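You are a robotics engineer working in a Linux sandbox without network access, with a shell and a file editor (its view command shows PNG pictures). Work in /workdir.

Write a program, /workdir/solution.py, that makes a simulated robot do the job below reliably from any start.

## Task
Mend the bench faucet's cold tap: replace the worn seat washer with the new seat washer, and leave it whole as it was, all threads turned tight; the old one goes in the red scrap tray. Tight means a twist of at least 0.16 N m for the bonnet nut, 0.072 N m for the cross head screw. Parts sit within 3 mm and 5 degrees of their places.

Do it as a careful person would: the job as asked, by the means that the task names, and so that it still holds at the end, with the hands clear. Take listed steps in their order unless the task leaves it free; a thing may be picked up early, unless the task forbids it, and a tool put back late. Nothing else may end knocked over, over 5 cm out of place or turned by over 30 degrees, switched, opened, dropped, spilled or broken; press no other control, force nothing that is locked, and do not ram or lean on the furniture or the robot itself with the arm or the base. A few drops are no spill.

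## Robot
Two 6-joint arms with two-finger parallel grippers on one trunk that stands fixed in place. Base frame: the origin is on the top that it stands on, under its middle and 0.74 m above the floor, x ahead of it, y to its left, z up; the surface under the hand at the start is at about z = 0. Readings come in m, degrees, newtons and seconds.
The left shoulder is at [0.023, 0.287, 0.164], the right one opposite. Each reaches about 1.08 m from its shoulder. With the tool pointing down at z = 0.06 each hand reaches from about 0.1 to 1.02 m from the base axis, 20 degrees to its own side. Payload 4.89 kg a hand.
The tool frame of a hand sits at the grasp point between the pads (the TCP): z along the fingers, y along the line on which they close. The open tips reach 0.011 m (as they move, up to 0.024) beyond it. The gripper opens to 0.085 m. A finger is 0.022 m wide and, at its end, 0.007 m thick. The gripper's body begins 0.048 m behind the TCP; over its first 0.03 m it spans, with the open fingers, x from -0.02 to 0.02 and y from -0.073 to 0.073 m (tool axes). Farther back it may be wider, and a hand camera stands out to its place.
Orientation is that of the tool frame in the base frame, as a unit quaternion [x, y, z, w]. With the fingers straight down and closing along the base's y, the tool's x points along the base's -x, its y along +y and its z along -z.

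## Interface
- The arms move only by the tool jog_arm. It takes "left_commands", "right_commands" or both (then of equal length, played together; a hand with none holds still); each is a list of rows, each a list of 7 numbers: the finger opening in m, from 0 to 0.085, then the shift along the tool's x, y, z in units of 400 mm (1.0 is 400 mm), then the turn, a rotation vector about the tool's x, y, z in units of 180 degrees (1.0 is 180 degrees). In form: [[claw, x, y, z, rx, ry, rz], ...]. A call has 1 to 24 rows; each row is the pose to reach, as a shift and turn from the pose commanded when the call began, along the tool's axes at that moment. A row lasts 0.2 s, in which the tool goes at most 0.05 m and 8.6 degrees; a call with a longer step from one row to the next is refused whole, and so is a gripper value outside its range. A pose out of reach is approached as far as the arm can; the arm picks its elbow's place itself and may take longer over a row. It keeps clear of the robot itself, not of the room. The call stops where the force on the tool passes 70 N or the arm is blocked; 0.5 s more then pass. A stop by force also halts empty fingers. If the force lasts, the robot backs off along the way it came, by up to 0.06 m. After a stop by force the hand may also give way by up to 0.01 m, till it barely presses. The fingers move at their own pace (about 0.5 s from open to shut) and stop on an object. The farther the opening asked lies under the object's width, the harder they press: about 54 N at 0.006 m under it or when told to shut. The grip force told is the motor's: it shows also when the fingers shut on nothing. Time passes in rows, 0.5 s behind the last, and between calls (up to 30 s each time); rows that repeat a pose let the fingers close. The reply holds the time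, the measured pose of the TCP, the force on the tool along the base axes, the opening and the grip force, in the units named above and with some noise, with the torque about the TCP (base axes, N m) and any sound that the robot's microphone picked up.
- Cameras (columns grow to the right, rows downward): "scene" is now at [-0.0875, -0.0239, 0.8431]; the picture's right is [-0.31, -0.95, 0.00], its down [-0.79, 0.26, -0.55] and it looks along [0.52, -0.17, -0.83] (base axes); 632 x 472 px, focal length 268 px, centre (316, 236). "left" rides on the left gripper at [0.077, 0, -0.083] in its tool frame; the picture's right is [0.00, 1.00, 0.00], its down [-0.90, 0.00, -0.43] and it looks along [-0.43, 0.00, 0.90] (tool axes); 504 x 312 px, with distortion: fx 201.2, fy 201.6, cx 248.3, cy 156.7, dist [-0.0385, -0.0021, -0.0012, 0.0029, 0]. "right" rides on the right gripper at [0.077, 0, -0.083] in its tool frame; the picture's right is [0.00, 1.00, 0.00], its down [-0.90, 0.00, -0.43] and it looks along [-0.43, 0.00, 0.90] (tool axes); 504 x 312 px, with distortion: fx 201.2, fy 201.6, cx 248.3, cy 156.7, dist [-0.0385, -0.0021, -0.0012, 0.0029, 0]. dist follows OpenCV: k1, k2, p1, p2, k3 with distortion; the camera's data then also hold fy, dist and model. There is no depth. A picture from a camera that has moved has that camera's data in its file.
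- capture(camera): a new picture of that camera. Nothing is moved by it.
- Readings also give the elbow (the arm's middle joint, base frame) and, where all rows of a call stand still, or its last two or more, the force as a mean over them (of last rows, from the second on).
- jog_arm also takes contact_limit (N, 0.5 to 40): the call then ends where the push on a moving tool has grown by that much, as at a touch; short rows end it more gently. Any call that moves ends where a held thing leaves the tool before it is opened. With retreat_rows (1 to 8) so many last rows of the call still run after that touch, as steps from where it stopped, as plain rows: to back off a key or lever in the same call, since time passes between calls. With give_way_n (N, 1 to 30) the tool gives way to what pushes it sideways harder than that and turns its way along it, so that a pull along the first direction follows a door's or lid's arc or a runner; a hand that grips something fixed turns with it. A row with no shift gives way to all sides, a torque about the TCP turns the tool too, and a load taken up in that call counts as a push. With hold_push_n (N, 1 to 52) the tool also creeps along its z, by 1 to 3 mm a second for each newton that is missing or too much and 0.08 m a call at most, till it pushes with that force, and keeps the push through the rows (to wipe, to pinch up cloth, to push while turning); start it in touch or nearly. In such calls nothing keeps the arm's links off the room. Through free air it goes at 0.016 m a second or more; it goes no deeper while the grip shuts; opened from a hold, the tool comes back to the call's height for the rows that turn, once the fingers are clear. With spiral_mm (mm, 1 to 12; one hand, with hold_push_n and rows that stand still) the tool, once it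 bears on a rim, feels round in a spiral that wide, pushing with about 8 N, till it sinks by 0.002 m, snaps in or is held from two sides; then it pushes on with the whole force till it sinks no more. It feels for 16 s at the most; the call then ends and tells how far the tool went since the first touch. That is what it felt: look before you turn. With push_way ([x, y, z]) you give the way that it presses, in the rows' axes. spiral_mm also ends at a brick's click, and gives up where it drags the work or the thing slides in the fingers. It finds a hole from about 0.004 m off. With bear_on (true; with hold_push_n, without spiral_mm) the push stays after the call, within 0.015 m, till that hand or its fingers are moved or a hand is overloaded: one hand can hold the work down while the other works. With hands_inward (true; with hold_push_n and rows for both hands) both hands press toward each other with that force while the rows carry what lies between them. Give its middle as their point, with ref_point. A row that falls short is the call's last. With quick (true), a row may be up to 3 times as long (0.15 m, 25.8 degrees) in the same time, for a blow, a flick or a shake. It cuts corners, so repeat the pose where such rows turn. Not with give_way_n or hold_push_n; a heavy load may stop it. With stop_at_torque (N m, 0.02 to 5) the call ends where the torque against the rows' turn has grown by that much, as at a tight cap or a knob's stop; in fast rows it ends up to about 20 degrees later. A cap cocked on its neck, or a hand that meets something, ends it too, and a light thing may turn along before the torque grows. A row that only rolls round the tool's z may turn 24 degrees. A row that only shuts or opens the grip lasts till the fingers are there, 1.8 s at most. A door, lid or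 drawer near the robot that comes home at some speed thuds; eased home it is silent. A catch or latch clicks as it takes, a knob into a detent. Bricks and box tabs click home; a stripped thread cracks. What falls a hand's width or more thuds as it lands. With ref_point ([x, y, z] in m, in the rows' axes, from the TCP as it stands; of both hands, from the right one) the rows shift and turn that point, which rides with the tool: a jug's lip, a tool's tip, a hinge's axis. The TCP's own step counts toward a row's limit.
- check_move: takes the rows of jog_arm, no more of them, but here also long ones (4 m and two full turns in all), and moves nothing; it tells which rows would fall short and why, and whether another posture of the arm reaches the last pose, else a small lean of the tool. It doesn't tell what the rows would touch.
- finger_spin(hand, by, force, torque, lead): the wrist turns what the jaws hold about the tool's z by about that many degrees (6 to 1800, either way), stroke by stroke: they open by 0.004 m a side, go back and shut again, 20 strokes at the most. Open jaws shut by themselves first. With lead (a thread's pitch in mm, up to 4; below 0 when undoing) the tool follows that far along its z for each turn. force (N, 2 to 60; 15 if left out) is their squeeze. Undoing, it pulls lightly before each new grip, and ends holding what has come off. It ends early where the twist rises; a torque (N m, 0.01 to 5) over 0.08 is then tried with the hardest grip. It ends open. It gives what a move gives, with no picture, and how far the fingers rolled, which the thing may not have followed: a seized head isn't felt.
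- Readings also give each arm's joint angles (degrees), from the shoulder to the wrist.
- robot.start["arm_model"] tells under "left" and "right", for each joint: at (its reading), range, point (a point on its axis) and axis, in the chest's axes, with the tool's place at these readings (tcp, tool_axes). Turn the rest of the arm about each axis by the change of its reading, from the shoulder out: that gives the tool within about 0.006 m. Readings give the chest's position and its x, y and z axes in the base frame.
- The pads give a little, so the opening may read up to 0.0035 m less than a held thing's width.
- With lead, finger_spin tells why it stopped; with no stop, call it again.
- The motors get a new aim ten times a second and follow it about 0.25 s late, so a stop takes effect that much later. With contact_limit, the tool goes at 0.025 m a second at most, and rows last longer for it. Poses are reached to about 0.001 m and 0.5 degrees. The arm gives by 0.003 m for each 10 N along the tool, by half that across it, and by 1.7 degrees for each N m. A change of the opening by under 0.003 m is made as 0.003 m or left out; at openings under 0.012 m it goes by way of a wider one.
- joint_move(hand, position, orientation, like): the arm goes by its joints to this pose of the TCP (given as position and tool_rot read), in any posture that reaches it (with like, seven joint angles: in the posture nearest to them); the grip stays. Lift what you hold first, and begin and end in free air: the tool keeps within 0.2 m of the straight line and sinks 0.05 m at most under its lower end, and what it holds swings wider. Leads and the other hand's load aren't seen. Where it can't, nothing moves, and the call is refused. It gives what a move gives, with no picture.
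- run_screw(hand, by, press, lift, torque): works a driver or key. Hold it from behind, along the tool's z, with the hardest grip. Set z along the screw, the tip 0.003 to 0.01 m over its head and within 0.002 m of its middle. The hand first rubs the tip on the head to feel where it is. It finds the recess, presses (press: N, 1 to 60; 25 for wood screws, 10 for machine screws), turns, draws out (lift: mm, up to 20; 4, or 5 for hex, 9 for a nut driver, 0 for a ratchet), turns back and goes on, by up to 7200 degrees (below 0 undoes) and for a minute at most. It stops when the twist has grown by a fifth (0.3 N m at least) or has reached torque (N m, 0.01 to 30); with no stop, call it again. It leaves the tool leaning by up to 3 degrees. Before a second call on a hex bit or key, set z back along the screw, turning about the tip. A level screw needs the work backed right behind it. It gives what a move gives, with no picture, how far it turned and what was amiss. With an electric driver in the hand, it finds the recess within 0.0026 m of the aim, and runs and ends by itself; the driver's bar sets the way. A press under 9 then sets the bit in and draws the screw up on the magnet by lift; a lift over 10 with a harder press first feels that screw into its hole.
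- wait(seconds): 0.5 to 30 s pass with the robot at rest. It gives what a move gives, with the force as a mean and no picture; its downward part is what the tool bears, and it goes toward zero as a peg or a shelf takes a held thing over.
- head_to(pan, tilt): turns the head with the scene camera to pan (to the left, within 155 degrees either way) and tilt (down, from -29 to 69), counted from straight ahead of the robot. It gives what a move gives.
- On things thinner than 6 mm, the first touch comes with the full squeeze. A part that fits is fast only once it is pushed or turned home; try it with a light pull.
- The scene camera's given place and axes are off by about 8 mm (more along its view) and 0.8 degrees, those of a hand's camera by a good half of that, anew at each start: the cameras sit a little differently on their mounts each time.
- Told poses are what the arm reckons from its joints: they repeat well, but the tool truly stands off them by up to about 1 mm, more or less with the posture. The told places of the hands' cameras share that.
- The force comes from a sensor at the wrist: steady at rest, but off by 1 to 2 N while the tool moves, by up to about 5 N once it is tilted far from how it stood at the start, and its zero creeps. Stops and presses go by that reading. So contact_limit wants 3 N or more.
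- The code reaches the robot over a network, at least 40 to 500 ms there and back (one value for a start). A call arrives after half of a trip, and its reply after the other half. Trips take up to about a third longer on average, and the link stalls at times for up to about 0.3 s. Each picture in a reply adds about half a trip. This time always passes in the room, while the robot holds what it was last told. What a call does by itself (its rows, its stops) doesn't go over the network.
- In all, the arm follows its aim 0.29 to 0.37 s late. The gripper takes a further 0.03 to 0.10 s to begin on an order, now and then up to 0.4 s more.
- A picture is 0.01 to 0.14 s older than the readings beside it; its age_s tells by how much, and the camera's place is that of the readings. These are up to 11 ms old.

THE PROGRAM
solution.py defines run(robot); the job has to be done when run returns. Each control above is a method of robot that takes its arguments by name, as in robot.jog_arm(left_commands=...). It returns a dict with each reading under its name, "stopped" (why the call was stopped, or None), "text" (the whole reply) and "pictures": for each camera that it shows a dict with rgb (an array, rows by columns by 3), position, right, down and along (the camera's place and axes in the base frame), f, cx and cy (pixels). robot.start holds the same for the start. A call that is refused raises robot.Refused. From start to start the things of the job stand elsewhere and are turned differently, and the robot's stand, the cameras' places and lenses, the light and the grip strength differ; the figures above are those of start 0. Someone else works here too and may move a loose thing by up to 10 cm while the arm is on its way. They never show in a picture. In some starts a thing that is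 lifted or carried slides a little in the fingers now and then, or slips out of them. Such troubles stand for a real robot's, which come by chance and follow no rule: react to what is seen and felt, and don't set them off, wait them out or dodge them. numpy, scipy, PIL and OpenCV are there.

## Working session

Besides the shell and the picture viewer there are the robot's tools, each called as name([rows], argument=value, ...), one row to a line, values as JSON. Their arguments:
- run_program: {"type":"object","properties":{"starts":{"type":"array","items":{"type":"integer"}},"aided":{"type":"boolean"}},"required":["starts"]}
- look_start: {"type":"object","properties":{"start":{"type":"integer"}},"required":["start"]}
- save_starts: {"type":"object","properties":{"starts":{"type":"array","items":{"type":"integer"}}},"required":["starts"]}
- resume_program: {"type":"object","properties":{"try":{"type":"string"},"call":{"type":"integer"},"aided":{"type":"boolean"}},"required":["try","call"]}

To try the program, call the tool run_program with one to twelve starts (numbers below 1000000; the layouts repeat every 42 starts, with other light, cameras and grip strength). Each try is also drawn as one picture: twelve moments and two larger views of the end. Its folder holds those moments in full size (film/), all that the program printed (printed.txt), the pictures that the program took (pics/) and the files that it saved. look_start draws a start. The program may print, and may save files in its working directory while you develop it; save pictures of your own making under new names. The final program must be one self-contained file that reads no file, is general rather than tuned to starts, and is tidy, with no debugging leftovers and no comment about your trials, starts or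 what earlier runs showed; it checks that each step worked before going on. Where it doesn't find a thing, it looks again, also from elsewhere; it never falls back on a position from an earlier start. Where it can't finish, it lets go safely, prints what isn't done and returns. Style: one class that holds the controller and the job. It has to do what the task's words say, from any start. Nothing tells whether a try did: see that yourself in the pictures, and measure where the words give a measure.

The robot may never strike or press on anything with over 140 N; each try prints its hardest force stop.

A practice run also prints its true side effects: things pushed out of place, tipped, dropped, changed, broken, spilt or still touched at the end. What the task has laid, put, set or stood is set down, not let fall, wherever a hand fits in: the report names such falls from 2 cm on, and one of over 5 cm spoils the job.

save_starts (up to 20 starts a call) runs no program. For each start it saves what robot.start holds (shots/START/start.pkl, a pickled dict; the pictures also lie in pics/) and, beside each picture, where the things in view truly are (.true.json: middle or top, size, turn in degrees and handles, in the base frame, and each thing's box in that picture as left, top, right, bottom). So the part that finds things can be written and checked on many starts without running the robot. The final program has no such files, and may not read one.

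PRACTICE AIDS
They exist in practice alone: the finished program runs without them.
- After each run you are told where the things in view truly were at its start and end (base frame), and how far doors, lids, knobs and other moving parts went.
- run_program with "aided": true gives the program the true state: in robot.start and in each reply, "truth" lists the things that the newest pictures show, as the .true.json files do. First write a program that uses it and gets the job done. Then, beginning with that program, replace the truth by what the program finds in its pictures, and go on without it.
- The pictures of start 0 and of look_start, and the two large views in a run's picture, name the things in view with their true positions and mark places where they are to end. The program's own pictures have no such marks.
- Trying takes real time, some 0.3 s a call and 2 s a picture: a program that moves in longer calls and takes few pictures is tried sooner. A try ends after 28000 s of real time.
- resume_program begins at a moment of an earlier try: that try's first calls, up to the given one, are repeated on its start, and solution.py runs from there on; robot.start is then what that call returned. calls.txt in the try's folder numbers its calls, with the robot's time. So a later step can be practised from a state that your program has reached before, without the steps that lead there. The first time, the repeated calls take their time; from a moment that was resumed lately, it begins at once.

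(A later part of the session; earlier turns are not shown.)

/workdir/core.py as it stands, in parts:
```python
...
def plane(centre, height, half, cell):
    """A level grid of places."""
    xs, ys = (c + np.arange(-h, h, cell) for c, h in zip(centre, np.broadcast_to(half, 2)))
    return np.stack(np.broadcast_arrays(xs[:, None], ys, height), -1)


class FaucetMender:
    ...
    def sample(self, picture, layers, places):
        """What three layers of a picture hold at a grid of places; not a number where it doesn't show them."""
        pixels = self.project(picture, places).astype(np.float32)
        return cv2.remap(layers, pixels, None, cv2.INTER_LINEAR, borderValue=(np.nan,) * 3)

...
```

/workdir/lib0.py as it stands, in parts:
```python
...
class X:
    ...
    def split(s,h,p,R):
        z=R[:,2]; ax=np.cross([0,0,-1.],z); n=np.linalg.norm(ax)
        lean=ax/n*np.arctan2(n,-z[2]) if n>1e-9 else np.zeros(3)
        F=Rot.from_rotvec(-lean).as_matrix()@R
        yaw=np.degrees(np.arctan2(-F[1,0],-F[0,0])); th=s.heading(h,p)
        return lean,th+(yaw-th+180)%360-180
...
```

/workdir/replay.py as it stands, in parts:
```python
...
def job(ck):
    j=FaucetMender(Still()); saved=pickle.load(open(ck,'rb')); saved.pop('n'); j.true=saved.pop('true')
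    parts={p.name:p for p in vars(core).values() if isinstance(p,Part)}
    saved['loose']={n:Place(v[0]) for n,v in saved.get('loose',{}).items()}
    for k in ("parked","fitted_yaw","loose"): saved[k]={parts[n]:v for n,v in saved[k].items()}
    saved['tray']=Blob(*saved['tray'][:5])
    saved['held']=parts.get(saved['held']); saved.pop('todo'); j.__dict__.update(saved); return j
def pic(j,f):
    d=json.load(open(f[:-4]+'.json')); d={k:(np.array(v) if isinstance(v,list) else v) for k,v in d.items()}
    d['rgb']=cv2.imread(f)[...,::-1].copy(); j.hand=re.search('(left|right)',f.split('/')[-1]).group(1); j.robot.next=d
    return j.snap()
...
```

View /workdir/v/drv.png

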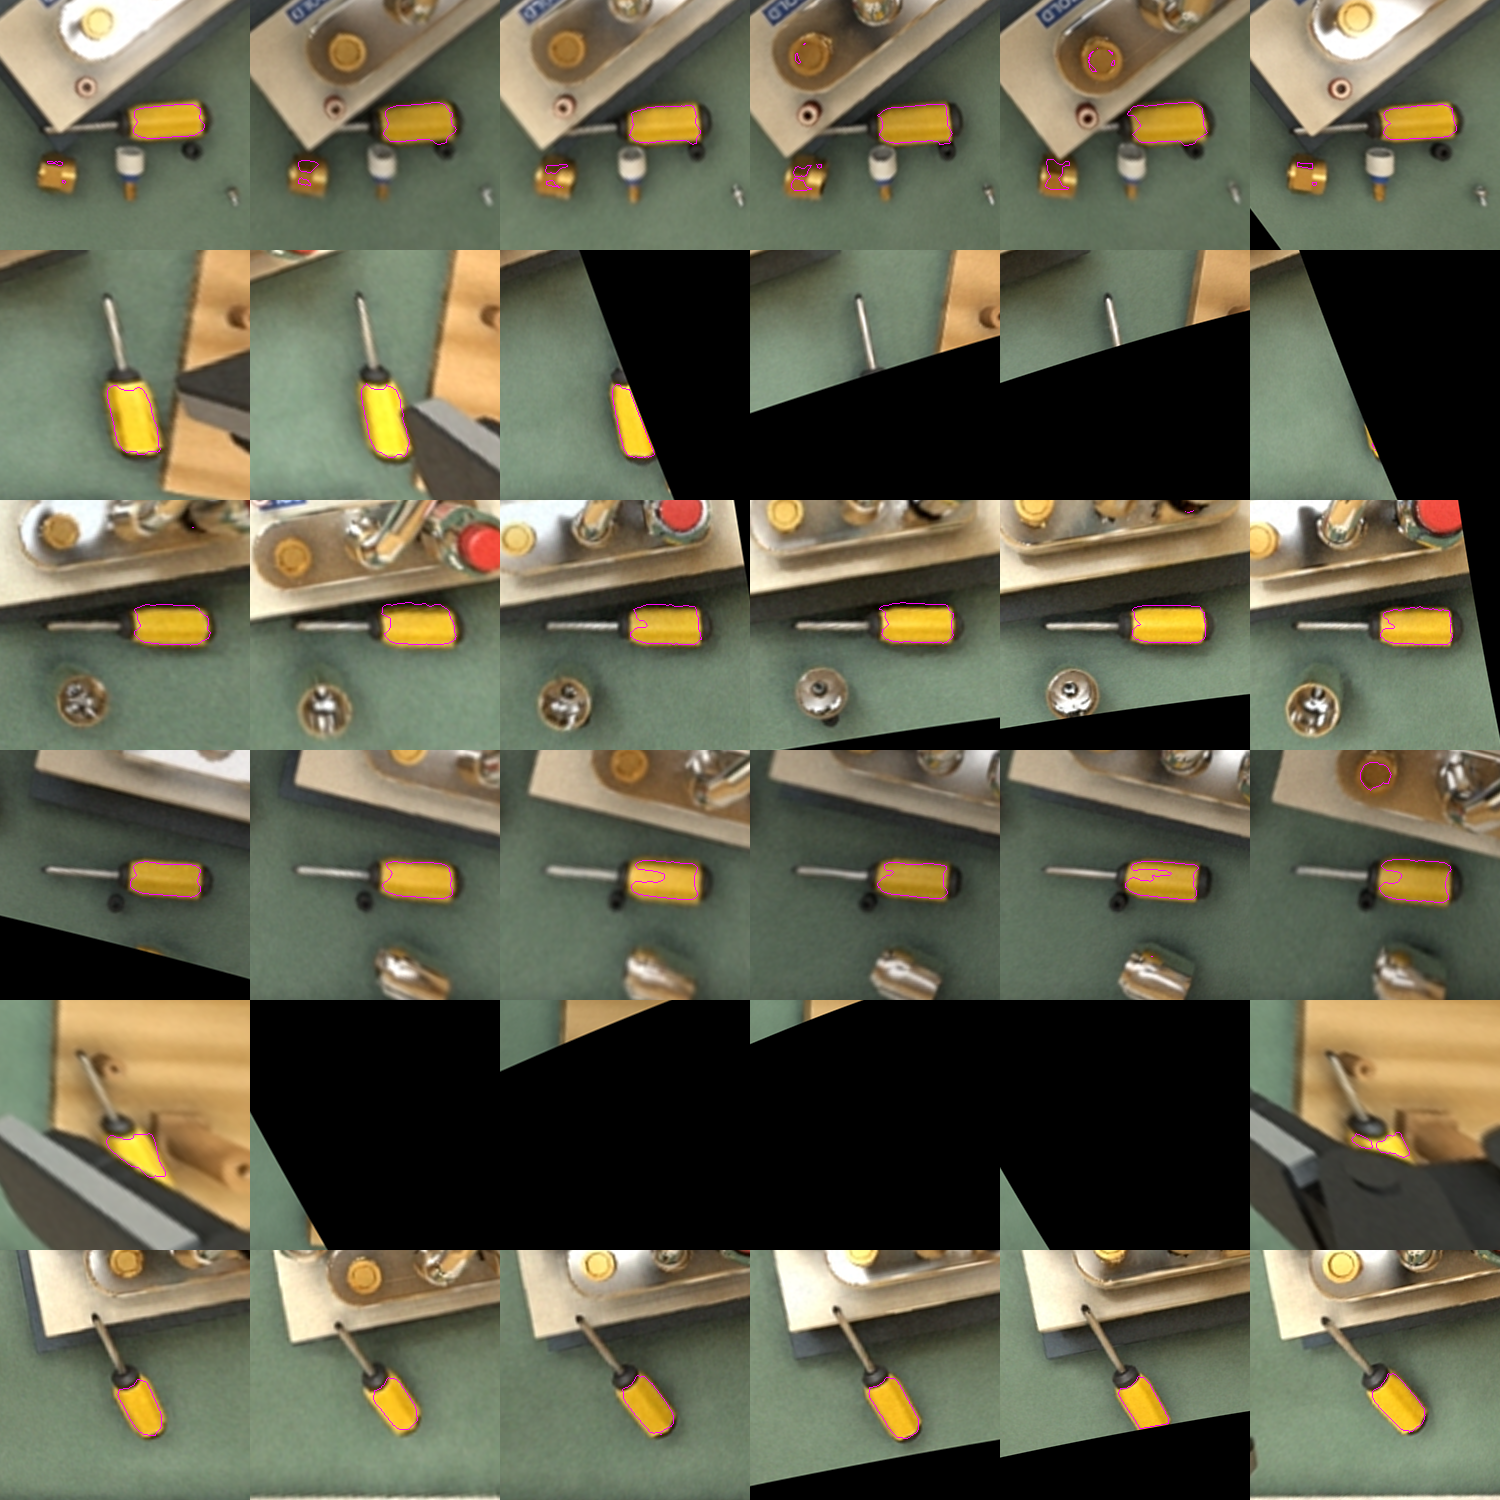

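```bash
cd /workdir && cat > v/scr2.py <<'EOF'
import sys; sys.path.insert(0,'.')
from replay import *
rows=[]
for st,n,c in [(64,292,(.447,-.034)),(64,297,(.447,-.034)),(64,301,(.447,-.034)),(69,314,(.391,.024)),(69,318,(.391,.024)),(70,286,(.488,-.01))]:
    j=job(sorted(glob.glob('runs/050_start%d/x_ck*.pkl'%st),key=lambda f:int(f.split('ck')[1][:-4]))[2])
    p=pic(j,'runs/050_start%d/pics/%d_right.png'%(st,n)); pl=plane(c,0.003,0.025,0.0002)
    L=j.sample(p,p['layers'],pl)[:250,:250]; L=L-np.median(L,(0,1))*[1,1,1]
    g=lambda a,k:np.dstack([np.clip(128+a*k,0,255).astype(np.uint8)]*3)
    m=(L[...,0]+0.5*L[...,1]>0.13)
    rows.append(np.vstack([g(L[...,0],400),g(L[...,1],400),g(L[...,2],150),g(m*1.0,127)]))
cv2.imwrite('v/scr.png',np.hstack(rows))
EOF
python v/scr2.py
```

```text
(no output)
```

View /workdir/v/scr.png

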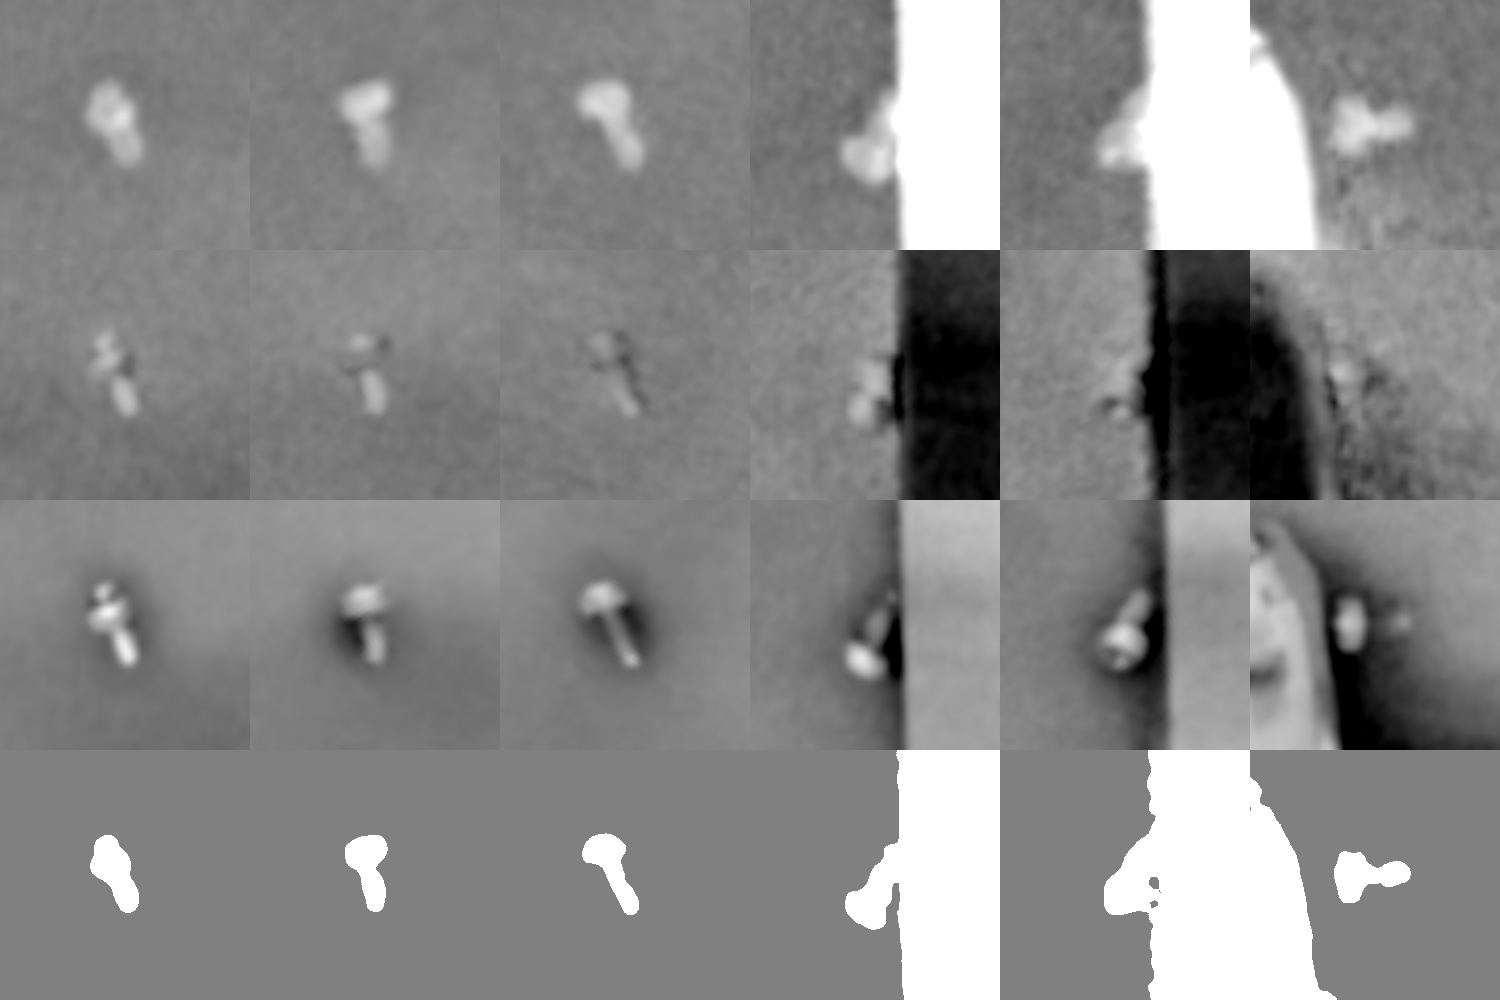

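```bash
cd /workdir && wc -l core.py && sed -n 1,420p core.py
```

```text
1438 core.py
"""Replaces the seat washer of the bench faucet's cold tap.

A pose is (x, y, z, yaw, lean): the TCP in the base frame in metres, then the turn about the
vertical and the lean about the closing line in degrees. At yaw 0 and lean 0 the fingers point
down and close along y; a positive lean tips the hand so that its camera is on top.
"""
from collections import namedtuple
from contextlib import suppress
from itertools import chain, cycle, islice, product

import cv2
import numpy as np
from scipy import ndimage
from scipy.optimize import least_squares
from scipy.spatial import cKDTree
from scipy.spatial.transform import Rotation

UP = np.array([0.0, 0.0, 1.0])
SIDE = {"left": 1, "right": -1}
OTHER = {"left": "right", "right": "left"}
OPEN = 0.085
FINGER_REACH = 0.0245
FINGER_HALF_WIDTH = 0.011
GIVE = 1 / 2700  # metres that the arm yields along the tool for each newton
WRIST_RANGE = 163
MARGIN = 0.025  # distance that the arm keeps from the room where it can
LEAST_MARGIN = 0.01

# Balls (x, y, z, radius) that cover the wrist, the gripper's body and its camera, in tool axes.
HAND_BALLS = [(0, 0, z, 0.04) for z in (-0.262, -0.22, -0.18, -0.14, -0.1)] + [
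    (0, 0.045, -0.065, 0.02), (0, -0.045, -0.065, 0.02), (0.077, 0, -0.09, 0.022)]
FINGER_ROOM = 0.06  # radius about the TCP that the open fingers sweep
LOOKOUT = {"left": (0.34, 0.25, 0.40, 0, 12), "right": (0.34, -0.25, 0.40, 0, 12)}
LOOKOUT_SHIFTS = [(-0.04, -0.2), (0, 0), (0.06, -0.05), (0.02, -0.4), (-0.06, 0), (0.12, -0.25)]  # ahead, outward
REST = {"left": (0.49, 0.287, 0.78, 0, -60), "right": (0.40, -0.72, 0.40, -45, 0)}

# width: across the grip; span: the gaps that the fingers may read there; grip: opening asked to hold it;
# foot: height of its underside when fitted; hang: TCP over its underside; sight: height over its underside
# of the middle of what a picture shows; pull: the most force that may draw it off;
# looks: the masks of a plan view that may show it.
Part = namedtuple("Part", "name width length span grip foot hang sight pull looks", defaults=[()])
CAP = Part("blue cap", 0.022, 0.014, (0.02, 0.0235), 0.015, 0.137, 0.029, 0.007, 46, ("blue",))
HANDLE = Part("handle", 0.040, 0.048, (0.0365, 0.042), 0.0, 0.092, 0.039, 0.042, 22, ("odd",))
NUT = Part("bonnet nut", 0.028, 0.026, (0.0272, 0.033), 0.0, 0.086, 0.0325, 0.013, 10, ("brass", "odd"))
CARTRIDGE = Part("cartridge", 0.021, 0.041, (0.018, 0.0225), 0.0, 0.093, 0.0275, 0.015, 55, ("pale",))
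WORN_WASHER = Part("worn washer", 0.014, 0.011, (0.0108, 0.0127), 0.007, 0.090, 0.0278, 0.006, 28)
NEW_WASHER = WORN_WASHER._replace(name="new washer")
DRIVER = Part("screwdriver", 0.026, 0.137, (0.024, 0.031), 0.0, 0.017, 0.107, 0.088, 10)

# Counted from a part's fitted height, clear: where it is free of the tap; slack: where it is surely in.
# sink: how far under its rim it is once in; shove: force to get it in, with the grip; push: force to get
# it home, with the fingertips; top: height that these meet, opened by spread.
Fit = namedtuple("Fit", "clear slack sink shove push top spread")
FITS = {
    NEW_WASHER: Fit(0.012, 0.0010, 0.0018, 14, 25, 0.0998, 0.0),
    CARTRIDGE: Fit(0.017, 0.0028, 0.0045, 0, 47, 0.1335, 0.0),
    NUT: Fit(0.057, 0.0160, None, 0, 0, 0.1120, 0.018),
    HANDLE: Fit(0.051, 0.0120, None, 0, 20, 0.1395, 0.018),
    CAP: Fit(0.014, 0.0010, 0.0015, 25, 47, 0.1495, 0.0),
}

CAP_HEIGHT = 0.145
TAP_SPACING = 0.102
FAUCET_TOP = 0.155
DECK = (0.115, 0.045, 0.062)  # half length, half width and height of the faucet's deck
PLATE_RADIUS = 0.026
BOARD_TOP = 0.009
STAND_TOP = 0.059
BENCH = ((0.3, 0), (0.3, 0.8), 0.001)  # middle, half size and cell of a plan view of the whole bench
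TRAY_SIZE = (0.10, 0.14)
TRAY_RIM = 0.022
HANDLE_TOP = 0.140
SCREW_TIGHT = 0.138  # height of the driver's tip in the tight screw
SCREW_LOOSE = 0.143
SCREW_STROKES = 9  # strokes that it takes from tight to loose
SCREW_PITCH = 0.0008
SCREW_TWIST = 0.18
TIP_TRIALS = [(0, 0), (1, 0), (-1, 0), (0, 1), (0, -1), (2, 0), (-2, 0), (1, 1), (-1, -1), (1, -1), (-1, 1),
              (3, 0), (-3, 0), (2, 1), (-2, -1), (2, -1), (-2, 1)]  # steps across the pads and along the closing line
NUT_PITCH = 0.0015
NUT_TWIST = 0.38

Blob = namedtuple("Blob", "centre short long angle fill")
# Where a loose part rests, the heading of its outline, and the points of the board beside it.
Place = namedtuple("Place", "foot angle board", defaults=[None, np.zeros((0, 3))])


class OutOfReach(RuntimeError):
    """The arm came to rest short of its aim."""


class Missed(RuntimeError):
    """The fingers didn't get hold of a part on the tap."""


class Dropped(RuntimeError):
    """A part has slipped out of the fingers."""

    def __init__(self, part):
        super().__init__(f"the {part.name} has slipped out of the fingers")
        self.part = part


def unit(degrees):
    """Level unit vectors of these headings."""
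    angle = np.radians(degrees)
    return np.stack([np.cos(angle), np.sin(angle), 0 * angle], -1)


def frame(pose):
    """Tool axes (as columns) of a pose or of an array of poses."""
    pose = np.asarray(pose, float)
    lean = np.radians(pose[..., 4:5])
    y = unit(pose[..., 3] + 90)
    z = -np.sin(lean) * unit(pose[..., 3]) - np.cos(lean) * UP
    return np.stack([np.cross(y, z), y, z], -1)


def pose_at(place, height, yaw, lean=0.0):
    return np.array([place[0], place[1], height, yaw, lean], float)


def shifted(pose, up=0.0, turn=0.0, back=0.0):
    """The pose raised, turned about the vertical, or drawn back along the fingers."""
    return pose + [*(up * UP - back * frame(pose)[:, 2]), turn, 0]


def distance(a, b):
    """Level distance between places."""
    return np.linalg.norm(np.asarray(a)[..., :2] - np.asarray(b)[..., :2], axis=-1)


def plane(centre, height, half, cell):
    """A level grid of places."""
    xs, ys = (c + np.arange(-h, h, cell) for c, h in zip(centre, np.broadcast_to(half, 2)))
    return np.stack(np.broadcast_arrays(xs[:, None], ys, height), -1)


class FaucetMender:
    """Controller and job: one hand works at a time while the other rests out of its way."""

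    def __init__(self, robot):
        self.robot = robot
        self.readings = robot.start
        chest = np.array(robot.start["chest position"])
        self.base = {h: chest + robot.start["arm_model"][h]["point"][0] for h in SIDE}
        self.hand = self.worker = "left"
        self.gap = {hand: OPEN for hand in SIDE}
        self.pose = self.aim = self.held = None
        self.tint, self.camera_error, self.first_pictures = {}, {}, {}
        self.tap = self.tap_yaw = self.tray = self.driver = self.driver_yaw = None
        self.wall, self.room = np.inf, cKDTree(np.zeros((1, 3)))
        self.free = self.off_mat = None
        self.axis_touches = []
        self.loose, self.parked, self.fitted_yaw = {}, {}, {}
        self.dropped = []
        self.lookout_shifts = cycle(LOOKOUT_SHIFTS)
        self.tip = np.array([0.0, 0.0, DRIVER.hang])
        self.screw_level = SCREW_TIGHT
        self.todo = [
            ("survey the bench", "survey", ()),
            ("lay the new washer ready", "lay_ready", (NEW_WASHER,)),
            ("find the cold tap's axis", "find_axis", ()),
            ("take off the cap", "take_off", (CAP,)),
            ("undo the screw and take off the handle", "take_off_handle", ()),
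            ("take off the bonnet nut", "take_off_nut", ()),
            ("pull the cartridge", "take_off", (CARTRIDGE,)),
            ("take out the worn washer", "take_off_worn_washer", ()),
            ("put the worn washer in the scrap tray", "scrap_worn_washer", ()),
            ("fit the new washer", "refit", (NEW_WASHER,)),
            ("fit the cartridge", "refit", (CARTRIDGE,)),
            ("fit and tighten the bonnet nut", "refit_nut", ()),
            ("fit the handle", "refit", (HANDLE,)),
            ("tighten the screw", "tighten_screw", ()),
            ("fit the cap", "refit", (CAP,)),
            ("clear the hand", "clear_hand", ()),
        ]

    # ------------------------------------------------------------------ moving

    def reading(self, name, hand=None):
        return np.array(self.readings[f"{hand or self.hand}_{name}"], float)

    def height(self):
        return self.reading("position")[2]

    def measured_axes(self, hand=None):
        return Rotation.from_quat(self.reading("tool_rot", hand)).as_matrix()

    def measured_pose(self, hand=None):
        """The pose as read, its yaw counted on in the way that the wrist is wound."""
        hand = hand or self.hand
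        axes, joints = self.measured_axes(hand), self.reading("joint angles", hand)
        yaw = np.degrees(np.arctan2(-axes[0, 1], axes[1, 1]))
        wound = SIDE[hand] * (joints[-1] - joints[0])
        lean = np.degrees(np.arctan2(-axes[:, 2] @ unit(yaw), -axes[2, 2]))
        return np.array([*self.reading("position", hand), wound + (yaw - wound + 180) % 360 - 180, lean])

    def resync(self, share=1.0):
        """Draws the reckoned command toward the measured pose; right while nothing presses on the tool."""
        pose, axes = self.measured_pose(), self.measured_axes()
        if share < 1:
            pose = self.pose + share * (pose - self.pose)
            turn = Rotation.from_matrix(self.aim[1].T @ axes).as_rotvec()
            axes = self.aim[1] @ Rotation.from_rotvec(share * turn).as_matrix()
        self.pose, self.aim = pose, (pose[:3], axes)

    def control(self, hand):
        self.hand = hand
        self.resync()

    def rows_to(self, poses):
        place, axes = self.aim
        shifts = (poses[:, :3] - place) @ axes / 0.4
        turns = Rotation.from_matrix(axes.T @ frame(poses)).as_rotvec() / np.pi
        long_way = abs(poses[:, 3] - self.pose[3]) > 180
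        turns[long_way] *= 1 - 2 / np.linalg.norm(turns[long_way], axis=1, keepdims=True)
        return np.column_stack([np.full(len(poses), self.gap[self.hand]), shifts, turns])

    def jog(self, rows, **options):
        """Plays rows on the working hand. False if one of the stops asked for ended them."""
        commands = {self.hand + "_commands": np.asarray(rows, float).tolist()}
        self.readings = self.robot.jog_arm(**commands, **options)
        stop = self.readings["stopped"]
        short = "out of reach" in self.readings["text"]
        lost = self.held and not self.grips(self.held)
        if stop or short or lost:
            self.resync()
        if lost:
            part, self.held = self.held, None
            raise Dropped(part)
        if stop and not {"contact_limit", "stop_at_torque"} & set(options):
            raise RuntimeError(f"the {self.hand} arm was stopped: {stop}")
        if short and not stop:
            raise OutOfReach(f"the {self.hand} arm fell short of its aim")
        return not stop

    def follow(self, target, step=0.04, **options):
        """Goes straight from the commanded pose to the target. False if a touch ended it."""
        change = target - self.pose
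        count = int(max(np.linalg.norm(change[:3]) / step, np.hypot(*change[3:]) / 8)) + 1
        path = self.pose + change * np.r_[np.arange(1, count + 1) / count, 1][:, None]
        for poses in np.array_split(path, (len(path) + 20) // 21):
            if not self.jog(self.rows_to(poses), **options):
                return False
            self.pose, self.aim = poses[-1], (poses[-1, :3], frame(poses[-1]))
        return True

    def move(self, target, step=0.04):
        """A straight move that ends in free air, at the target or as near as the robot's own body allows."""
        try:
            self.follow(target, step)
        except OutOfReach:
            if np.linalg.norm(self.pose[:3] - target[:3]) > 0.015:
                raise
        self.resync(0.3)

    def settle(self, target):
        """Moves in free air until the measured place is the target."""
        for _ in range(4):
            self.move(target)
            if np.linalg.norm(self.reading("position") - target[:3]) < 0.0007:
                break

    def feel(self, target, force=4, step=0.004):
        """Goes slowly toward the target until something is touched. True if it got there."""
        return self.follow(target, step, contact_limit=force)

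    def roll(self, turn, up=0.0, pivot=(0, 0, 0), **options):
        """Turns the upright hand about the vertical through a pivot (tool axes). False if a stop ended it."""
        pivot = np.array([pivot[0], pivot[1], 0.0])
        count = int(abs(turn) / np.clip(0.06 / (np.linalg.norm(pivot) + 1e-6), 8, 23)) + 1
        if pivot.any():
            options["ref_point"] = pivot.tolist()
        for steps in np.array_split(np.ones(count), (count + 21) // 22):
            share = np.cumsum(np.r_[steps, 0, 0]) / count
            rows = np.zeros((len(share), 7))
            rows[:, 0], rows[:, 3], rows[:, 6] = self.gap[self.hand], -up / 0.4 * share, -turn / 180 * share
            if not self.jog(rows, **options):
                return False
            place, axes = self.aim
            turned = axes @ Rotation.from_euler("z", -turn * share[-1], degrees=True).as_matrix()
            self.aim = (place + (axes - turned) @ pivot - up * share[-1] * axes[:, 2], turned)
            self.pose = np.array([*self.aim[0], self.pose[3] + turn * share[-1], self.pose[4]])
        return True

    def rise(self, up, step=0.015):
        self.move(shifted(self.pose, up=up), step)

    def bear(self, force):
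        """Presses down with about this force on what the tool stands on; a negative force pulls."""
        self.follow(np.r_[self.pose[:2], self.height() - force * GIVE, self.pose[3:]], step=0.003)

    def relax(self):
        """Takes all strain off a hand that holds something fixed."""
        pose = self.measured_pose()
        self.follow(pose * [1, 1, 1, 1, abs(pose[4]) > 5], step=0.003)

    def touch_down(self, pose, above, below=0.005):
        """Comes down on something from above the pose. Gives how far over the pose it touched."""
        self.settle(shifted(pose, up=above))
        self.feel(shifted(pose, up=-below))
        return self.height() - pose[2]

    def turn_to(self, yaw):
        if abs(yaw - self.pose[3]) > 1:
            self.roll(yaw - self.pose[3])

    def set_fingers(self, gap):
        self.gap[self.hand] = gap
        self.jog([[gap, 0, 0, 0, 0, 0, 0]] * 4)

    def grips(self, part):
        gap = self.reading("finger_gap")
        return max(part.width - 0.006, part.grip + 0.0012) < gap < np.hypot(part.width, part.length) + 0.002

    def holds_round_sides(self, part):
        return self.held is part and part.span[0] < self.reading("finger_gap") < part.span[1]

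    def open_for(self, part, spare=0.015):
        self.held = None
        self.set_fingers(part.width + spare)

    def close_on(self, part):
        self.set_fingers(part.grip)
        self.held = part if self.grips(part) else None
        return self.held is not None

    # ---------------------------------------------------------------- planning

    def heading(self, hand, wrist):
        """Direction of the arm's upright plane for this place of the wrist."""
        out = np.asarray(wrist)[..., :2] - self.base[hand][:2]
        aside = np.arcsin(np.minimum(1, 0.1333 / np.linalg.norm(out, axis=-1)))
        return np.degrees(np.arctan2(out[..., 1], out[..., 0]) + SIDE[hand] * aside)

    def yaws_at(self, place, yaw, period, near=None):
        """The yaws like this one that the wrist allows at a place, those nearest to near first."""
        middle = self.heading(self.hand, place)
        yaws = middle - WRIST_RANGE + (yaw - middle + WRIST_RANGE) % period + np.arange(0, 360, period)
        yaws = yaws[yaws <= middle + WRIST_RANGE]
        return sorted(yaws, key=lambda y: abs(y - (middle if near is None else near)))

    def arm_balls(self, hand, poses):
        """Centres and radii of balls that cover the arm, and how far it is from its own limits."""
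        base, axes = self.base[hand], frame(poses)
        wrist = poses[:, :3] - 0.242 * axes[..., 2]
        heading = self.heading(hand, wrist)
        ahead, inward = unit(heading), unit(heading - 90 * SIDE[hand])
        link = np.cross(axes[..., 2], unit(heading + 90))
        link /= np.linalg.norm(link, axis=1, keepdims=True)
        forearm_end = wrist - 0.0997 * link - 0.1333 * inward
        out, rise = np.sum((forearm_end - base) * ahead, 1), forearm_end[:, 2] - base[2]
        span = np.hypot(out, rise)
        slope = np.arctan2(rise, out) + np.arccos(np.clip((span ** 2 + 0.0268) / (0.85 * span), -1, 1))
        elbow = base + 0.425 * (np.cos(slope)[:, None] * ahead + np.sin(slope)[:, None] * UP)
        upper = [(base + (elbow - base) * k + 0.145 * inward, 0.06) for k in np.linspace(0, 1, 7)]
        lower = [(elbow + k * inward, 0.055) for k in (0.027, 0.087)]
        lower += [(elbow + (forearm_end - elbow) * k, 0.042) for k in np.linspace(0.15, 1, 6)]
        lower += [(forearm_end + k * inward, 0.04) for k in (-0.013, 0.06, 0.13)]
        tool = [(poses[:, :3] + axes @ ball[:3], ball[3]) for ball in HAND_BALLS]
        centres = np.stack([ball[0] for ball in upper + lower + tool], 1)
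        radii = np.array([ball[1] for ball in upper + lower + tool])
        few, last = len(upper), len(tool)
        apart = np.linalg.norm(centres[:, :few, None] - centres[:, None, -last:], axis=-1)
        limits = [(apart - radii[:few, None] - radii[-last:]).min((1, 2)) - 0.003,
                  (distance(centres[:, -last:], base) - radii[-last:]).min(1) - 0.06,
                  0.835 - span, span - 0.14, distance(wrist, base) - 0.13,
                  (WRIST_RANGE + 1 - abs(poses[:, 3] - heading)) * 0.05]
        return centres, radii, np.min(limits, 0)

    def clearance(self, hand, poses):
        """How far the arm stays from the room and from the robot itself in each pose."""
        poses = np.atleast_2d(poses)
        centres, radii, own = self.arm_balls(hand, poses)
        idle, idle_radii, _ = self.arm_balls(OTHER[hand], np.array([REST[OTHER[hand]]], float))
        from_idle = lambda places: (np.linalg.norm(places[..., None, :] - idle[0], axis=-1) - idle_radii).min(-1)
        gaps = [self.room.query(centres, distance_upper_bound=0.2)[0], centres[..., 2],
                self.wall - centres[..., 1], distance(centres, (0, 0)) - 0.045, from_idle(centres)]
        return np.min([own, (np.min(gaps, 0) - radii).min(1), from_idle(poses[:, :3]) - FINGER_ROOM], 0)

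    def clearance_above(self, hand, poses):
        """The least clearance on the way straight down to each pose."""
        return np.min([self.clearance(hand, poses + np.array([0, 0, up, 0, 0])) for up in (0, 0.06, 0.12, 0.19)], 0)

    def reaches(self, corners):
        """Asks the robot whether the working arm gets along these corners and a little below the last."""
        corners = [self.pose, *corners, shifted(corners[-1], up=-0.008)]
        poses = np.concatenate([np.linspace(a, b, 4)[1:] for a, b in zip(corners, corners[1:])])
        return "short" not in self.robot.check_move(**{self.hand + "_commands": self.rows_to(poses).tolist()})["text"]

    def route(self, goal, *onward):
        """Corners of a clear way to the goal, up, across and down, and on from there. None if there is none."""
        level = FAUCET_TOP + 0.03 + (self.held.hang if self.held else FINGER_REACH)
        above = lambda pose: shifted(pose, up=max(0, level - pose[2]))
        drawn_back = shifted(self.pose, back=0.05)
        starts = [[above(self.pose)]] + [[drawn_back, above(drawn_back)]] * int(abs(self.pose[4]) > 14)
        detours = [[pose_at(LOOKOUT[self.hand][:2] + np.array(shift), level + 0.02, (self.pose[3] + goal[3]) / 2)]
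                   for shift in ((0.02, 0), (0.02, -0.2 * SIDE[self.hand]))]
        ways = []
        for start, detour in product(starts[::-1], [[]] + detours):
            corners = [*start, *detour, above(goal), goal, *onward]
            poses = np.concatenate([np.linspace(a, b, 9)[1:] for a, b in zip(corners, corners[1:])])
            ways.append((min(MARGIN, self.clearance(self.hand, poses).min()) - 0.003 * len(detour), corners))
        ways.sort(key=lambda way: -way[0])
        return next((corners for room, corners in ways if room > 0 and self.reaches(corners)), None)

    def travel(self, goal):
        """Goes to a pose in free air over the top of everything on the bench."""
        if distance(goal, self.pose) > 0.015 or abs(goal[4] - self.pose[4]) > 2:
            corners = self.route(goal)
            if not corners:
                raise RuntimeError(f"the {self.hand} arm has no clear way")
            for corner in corners[:-1]:
                if np.abs(corner - self.pose).max() > 0.002 and np.abs(corner - goal).max() > 0:
                    self.move(corner)
        elif abs(goal[4]) < 1:
            self.turn_to(goal[3])
        self.move(goal)
```

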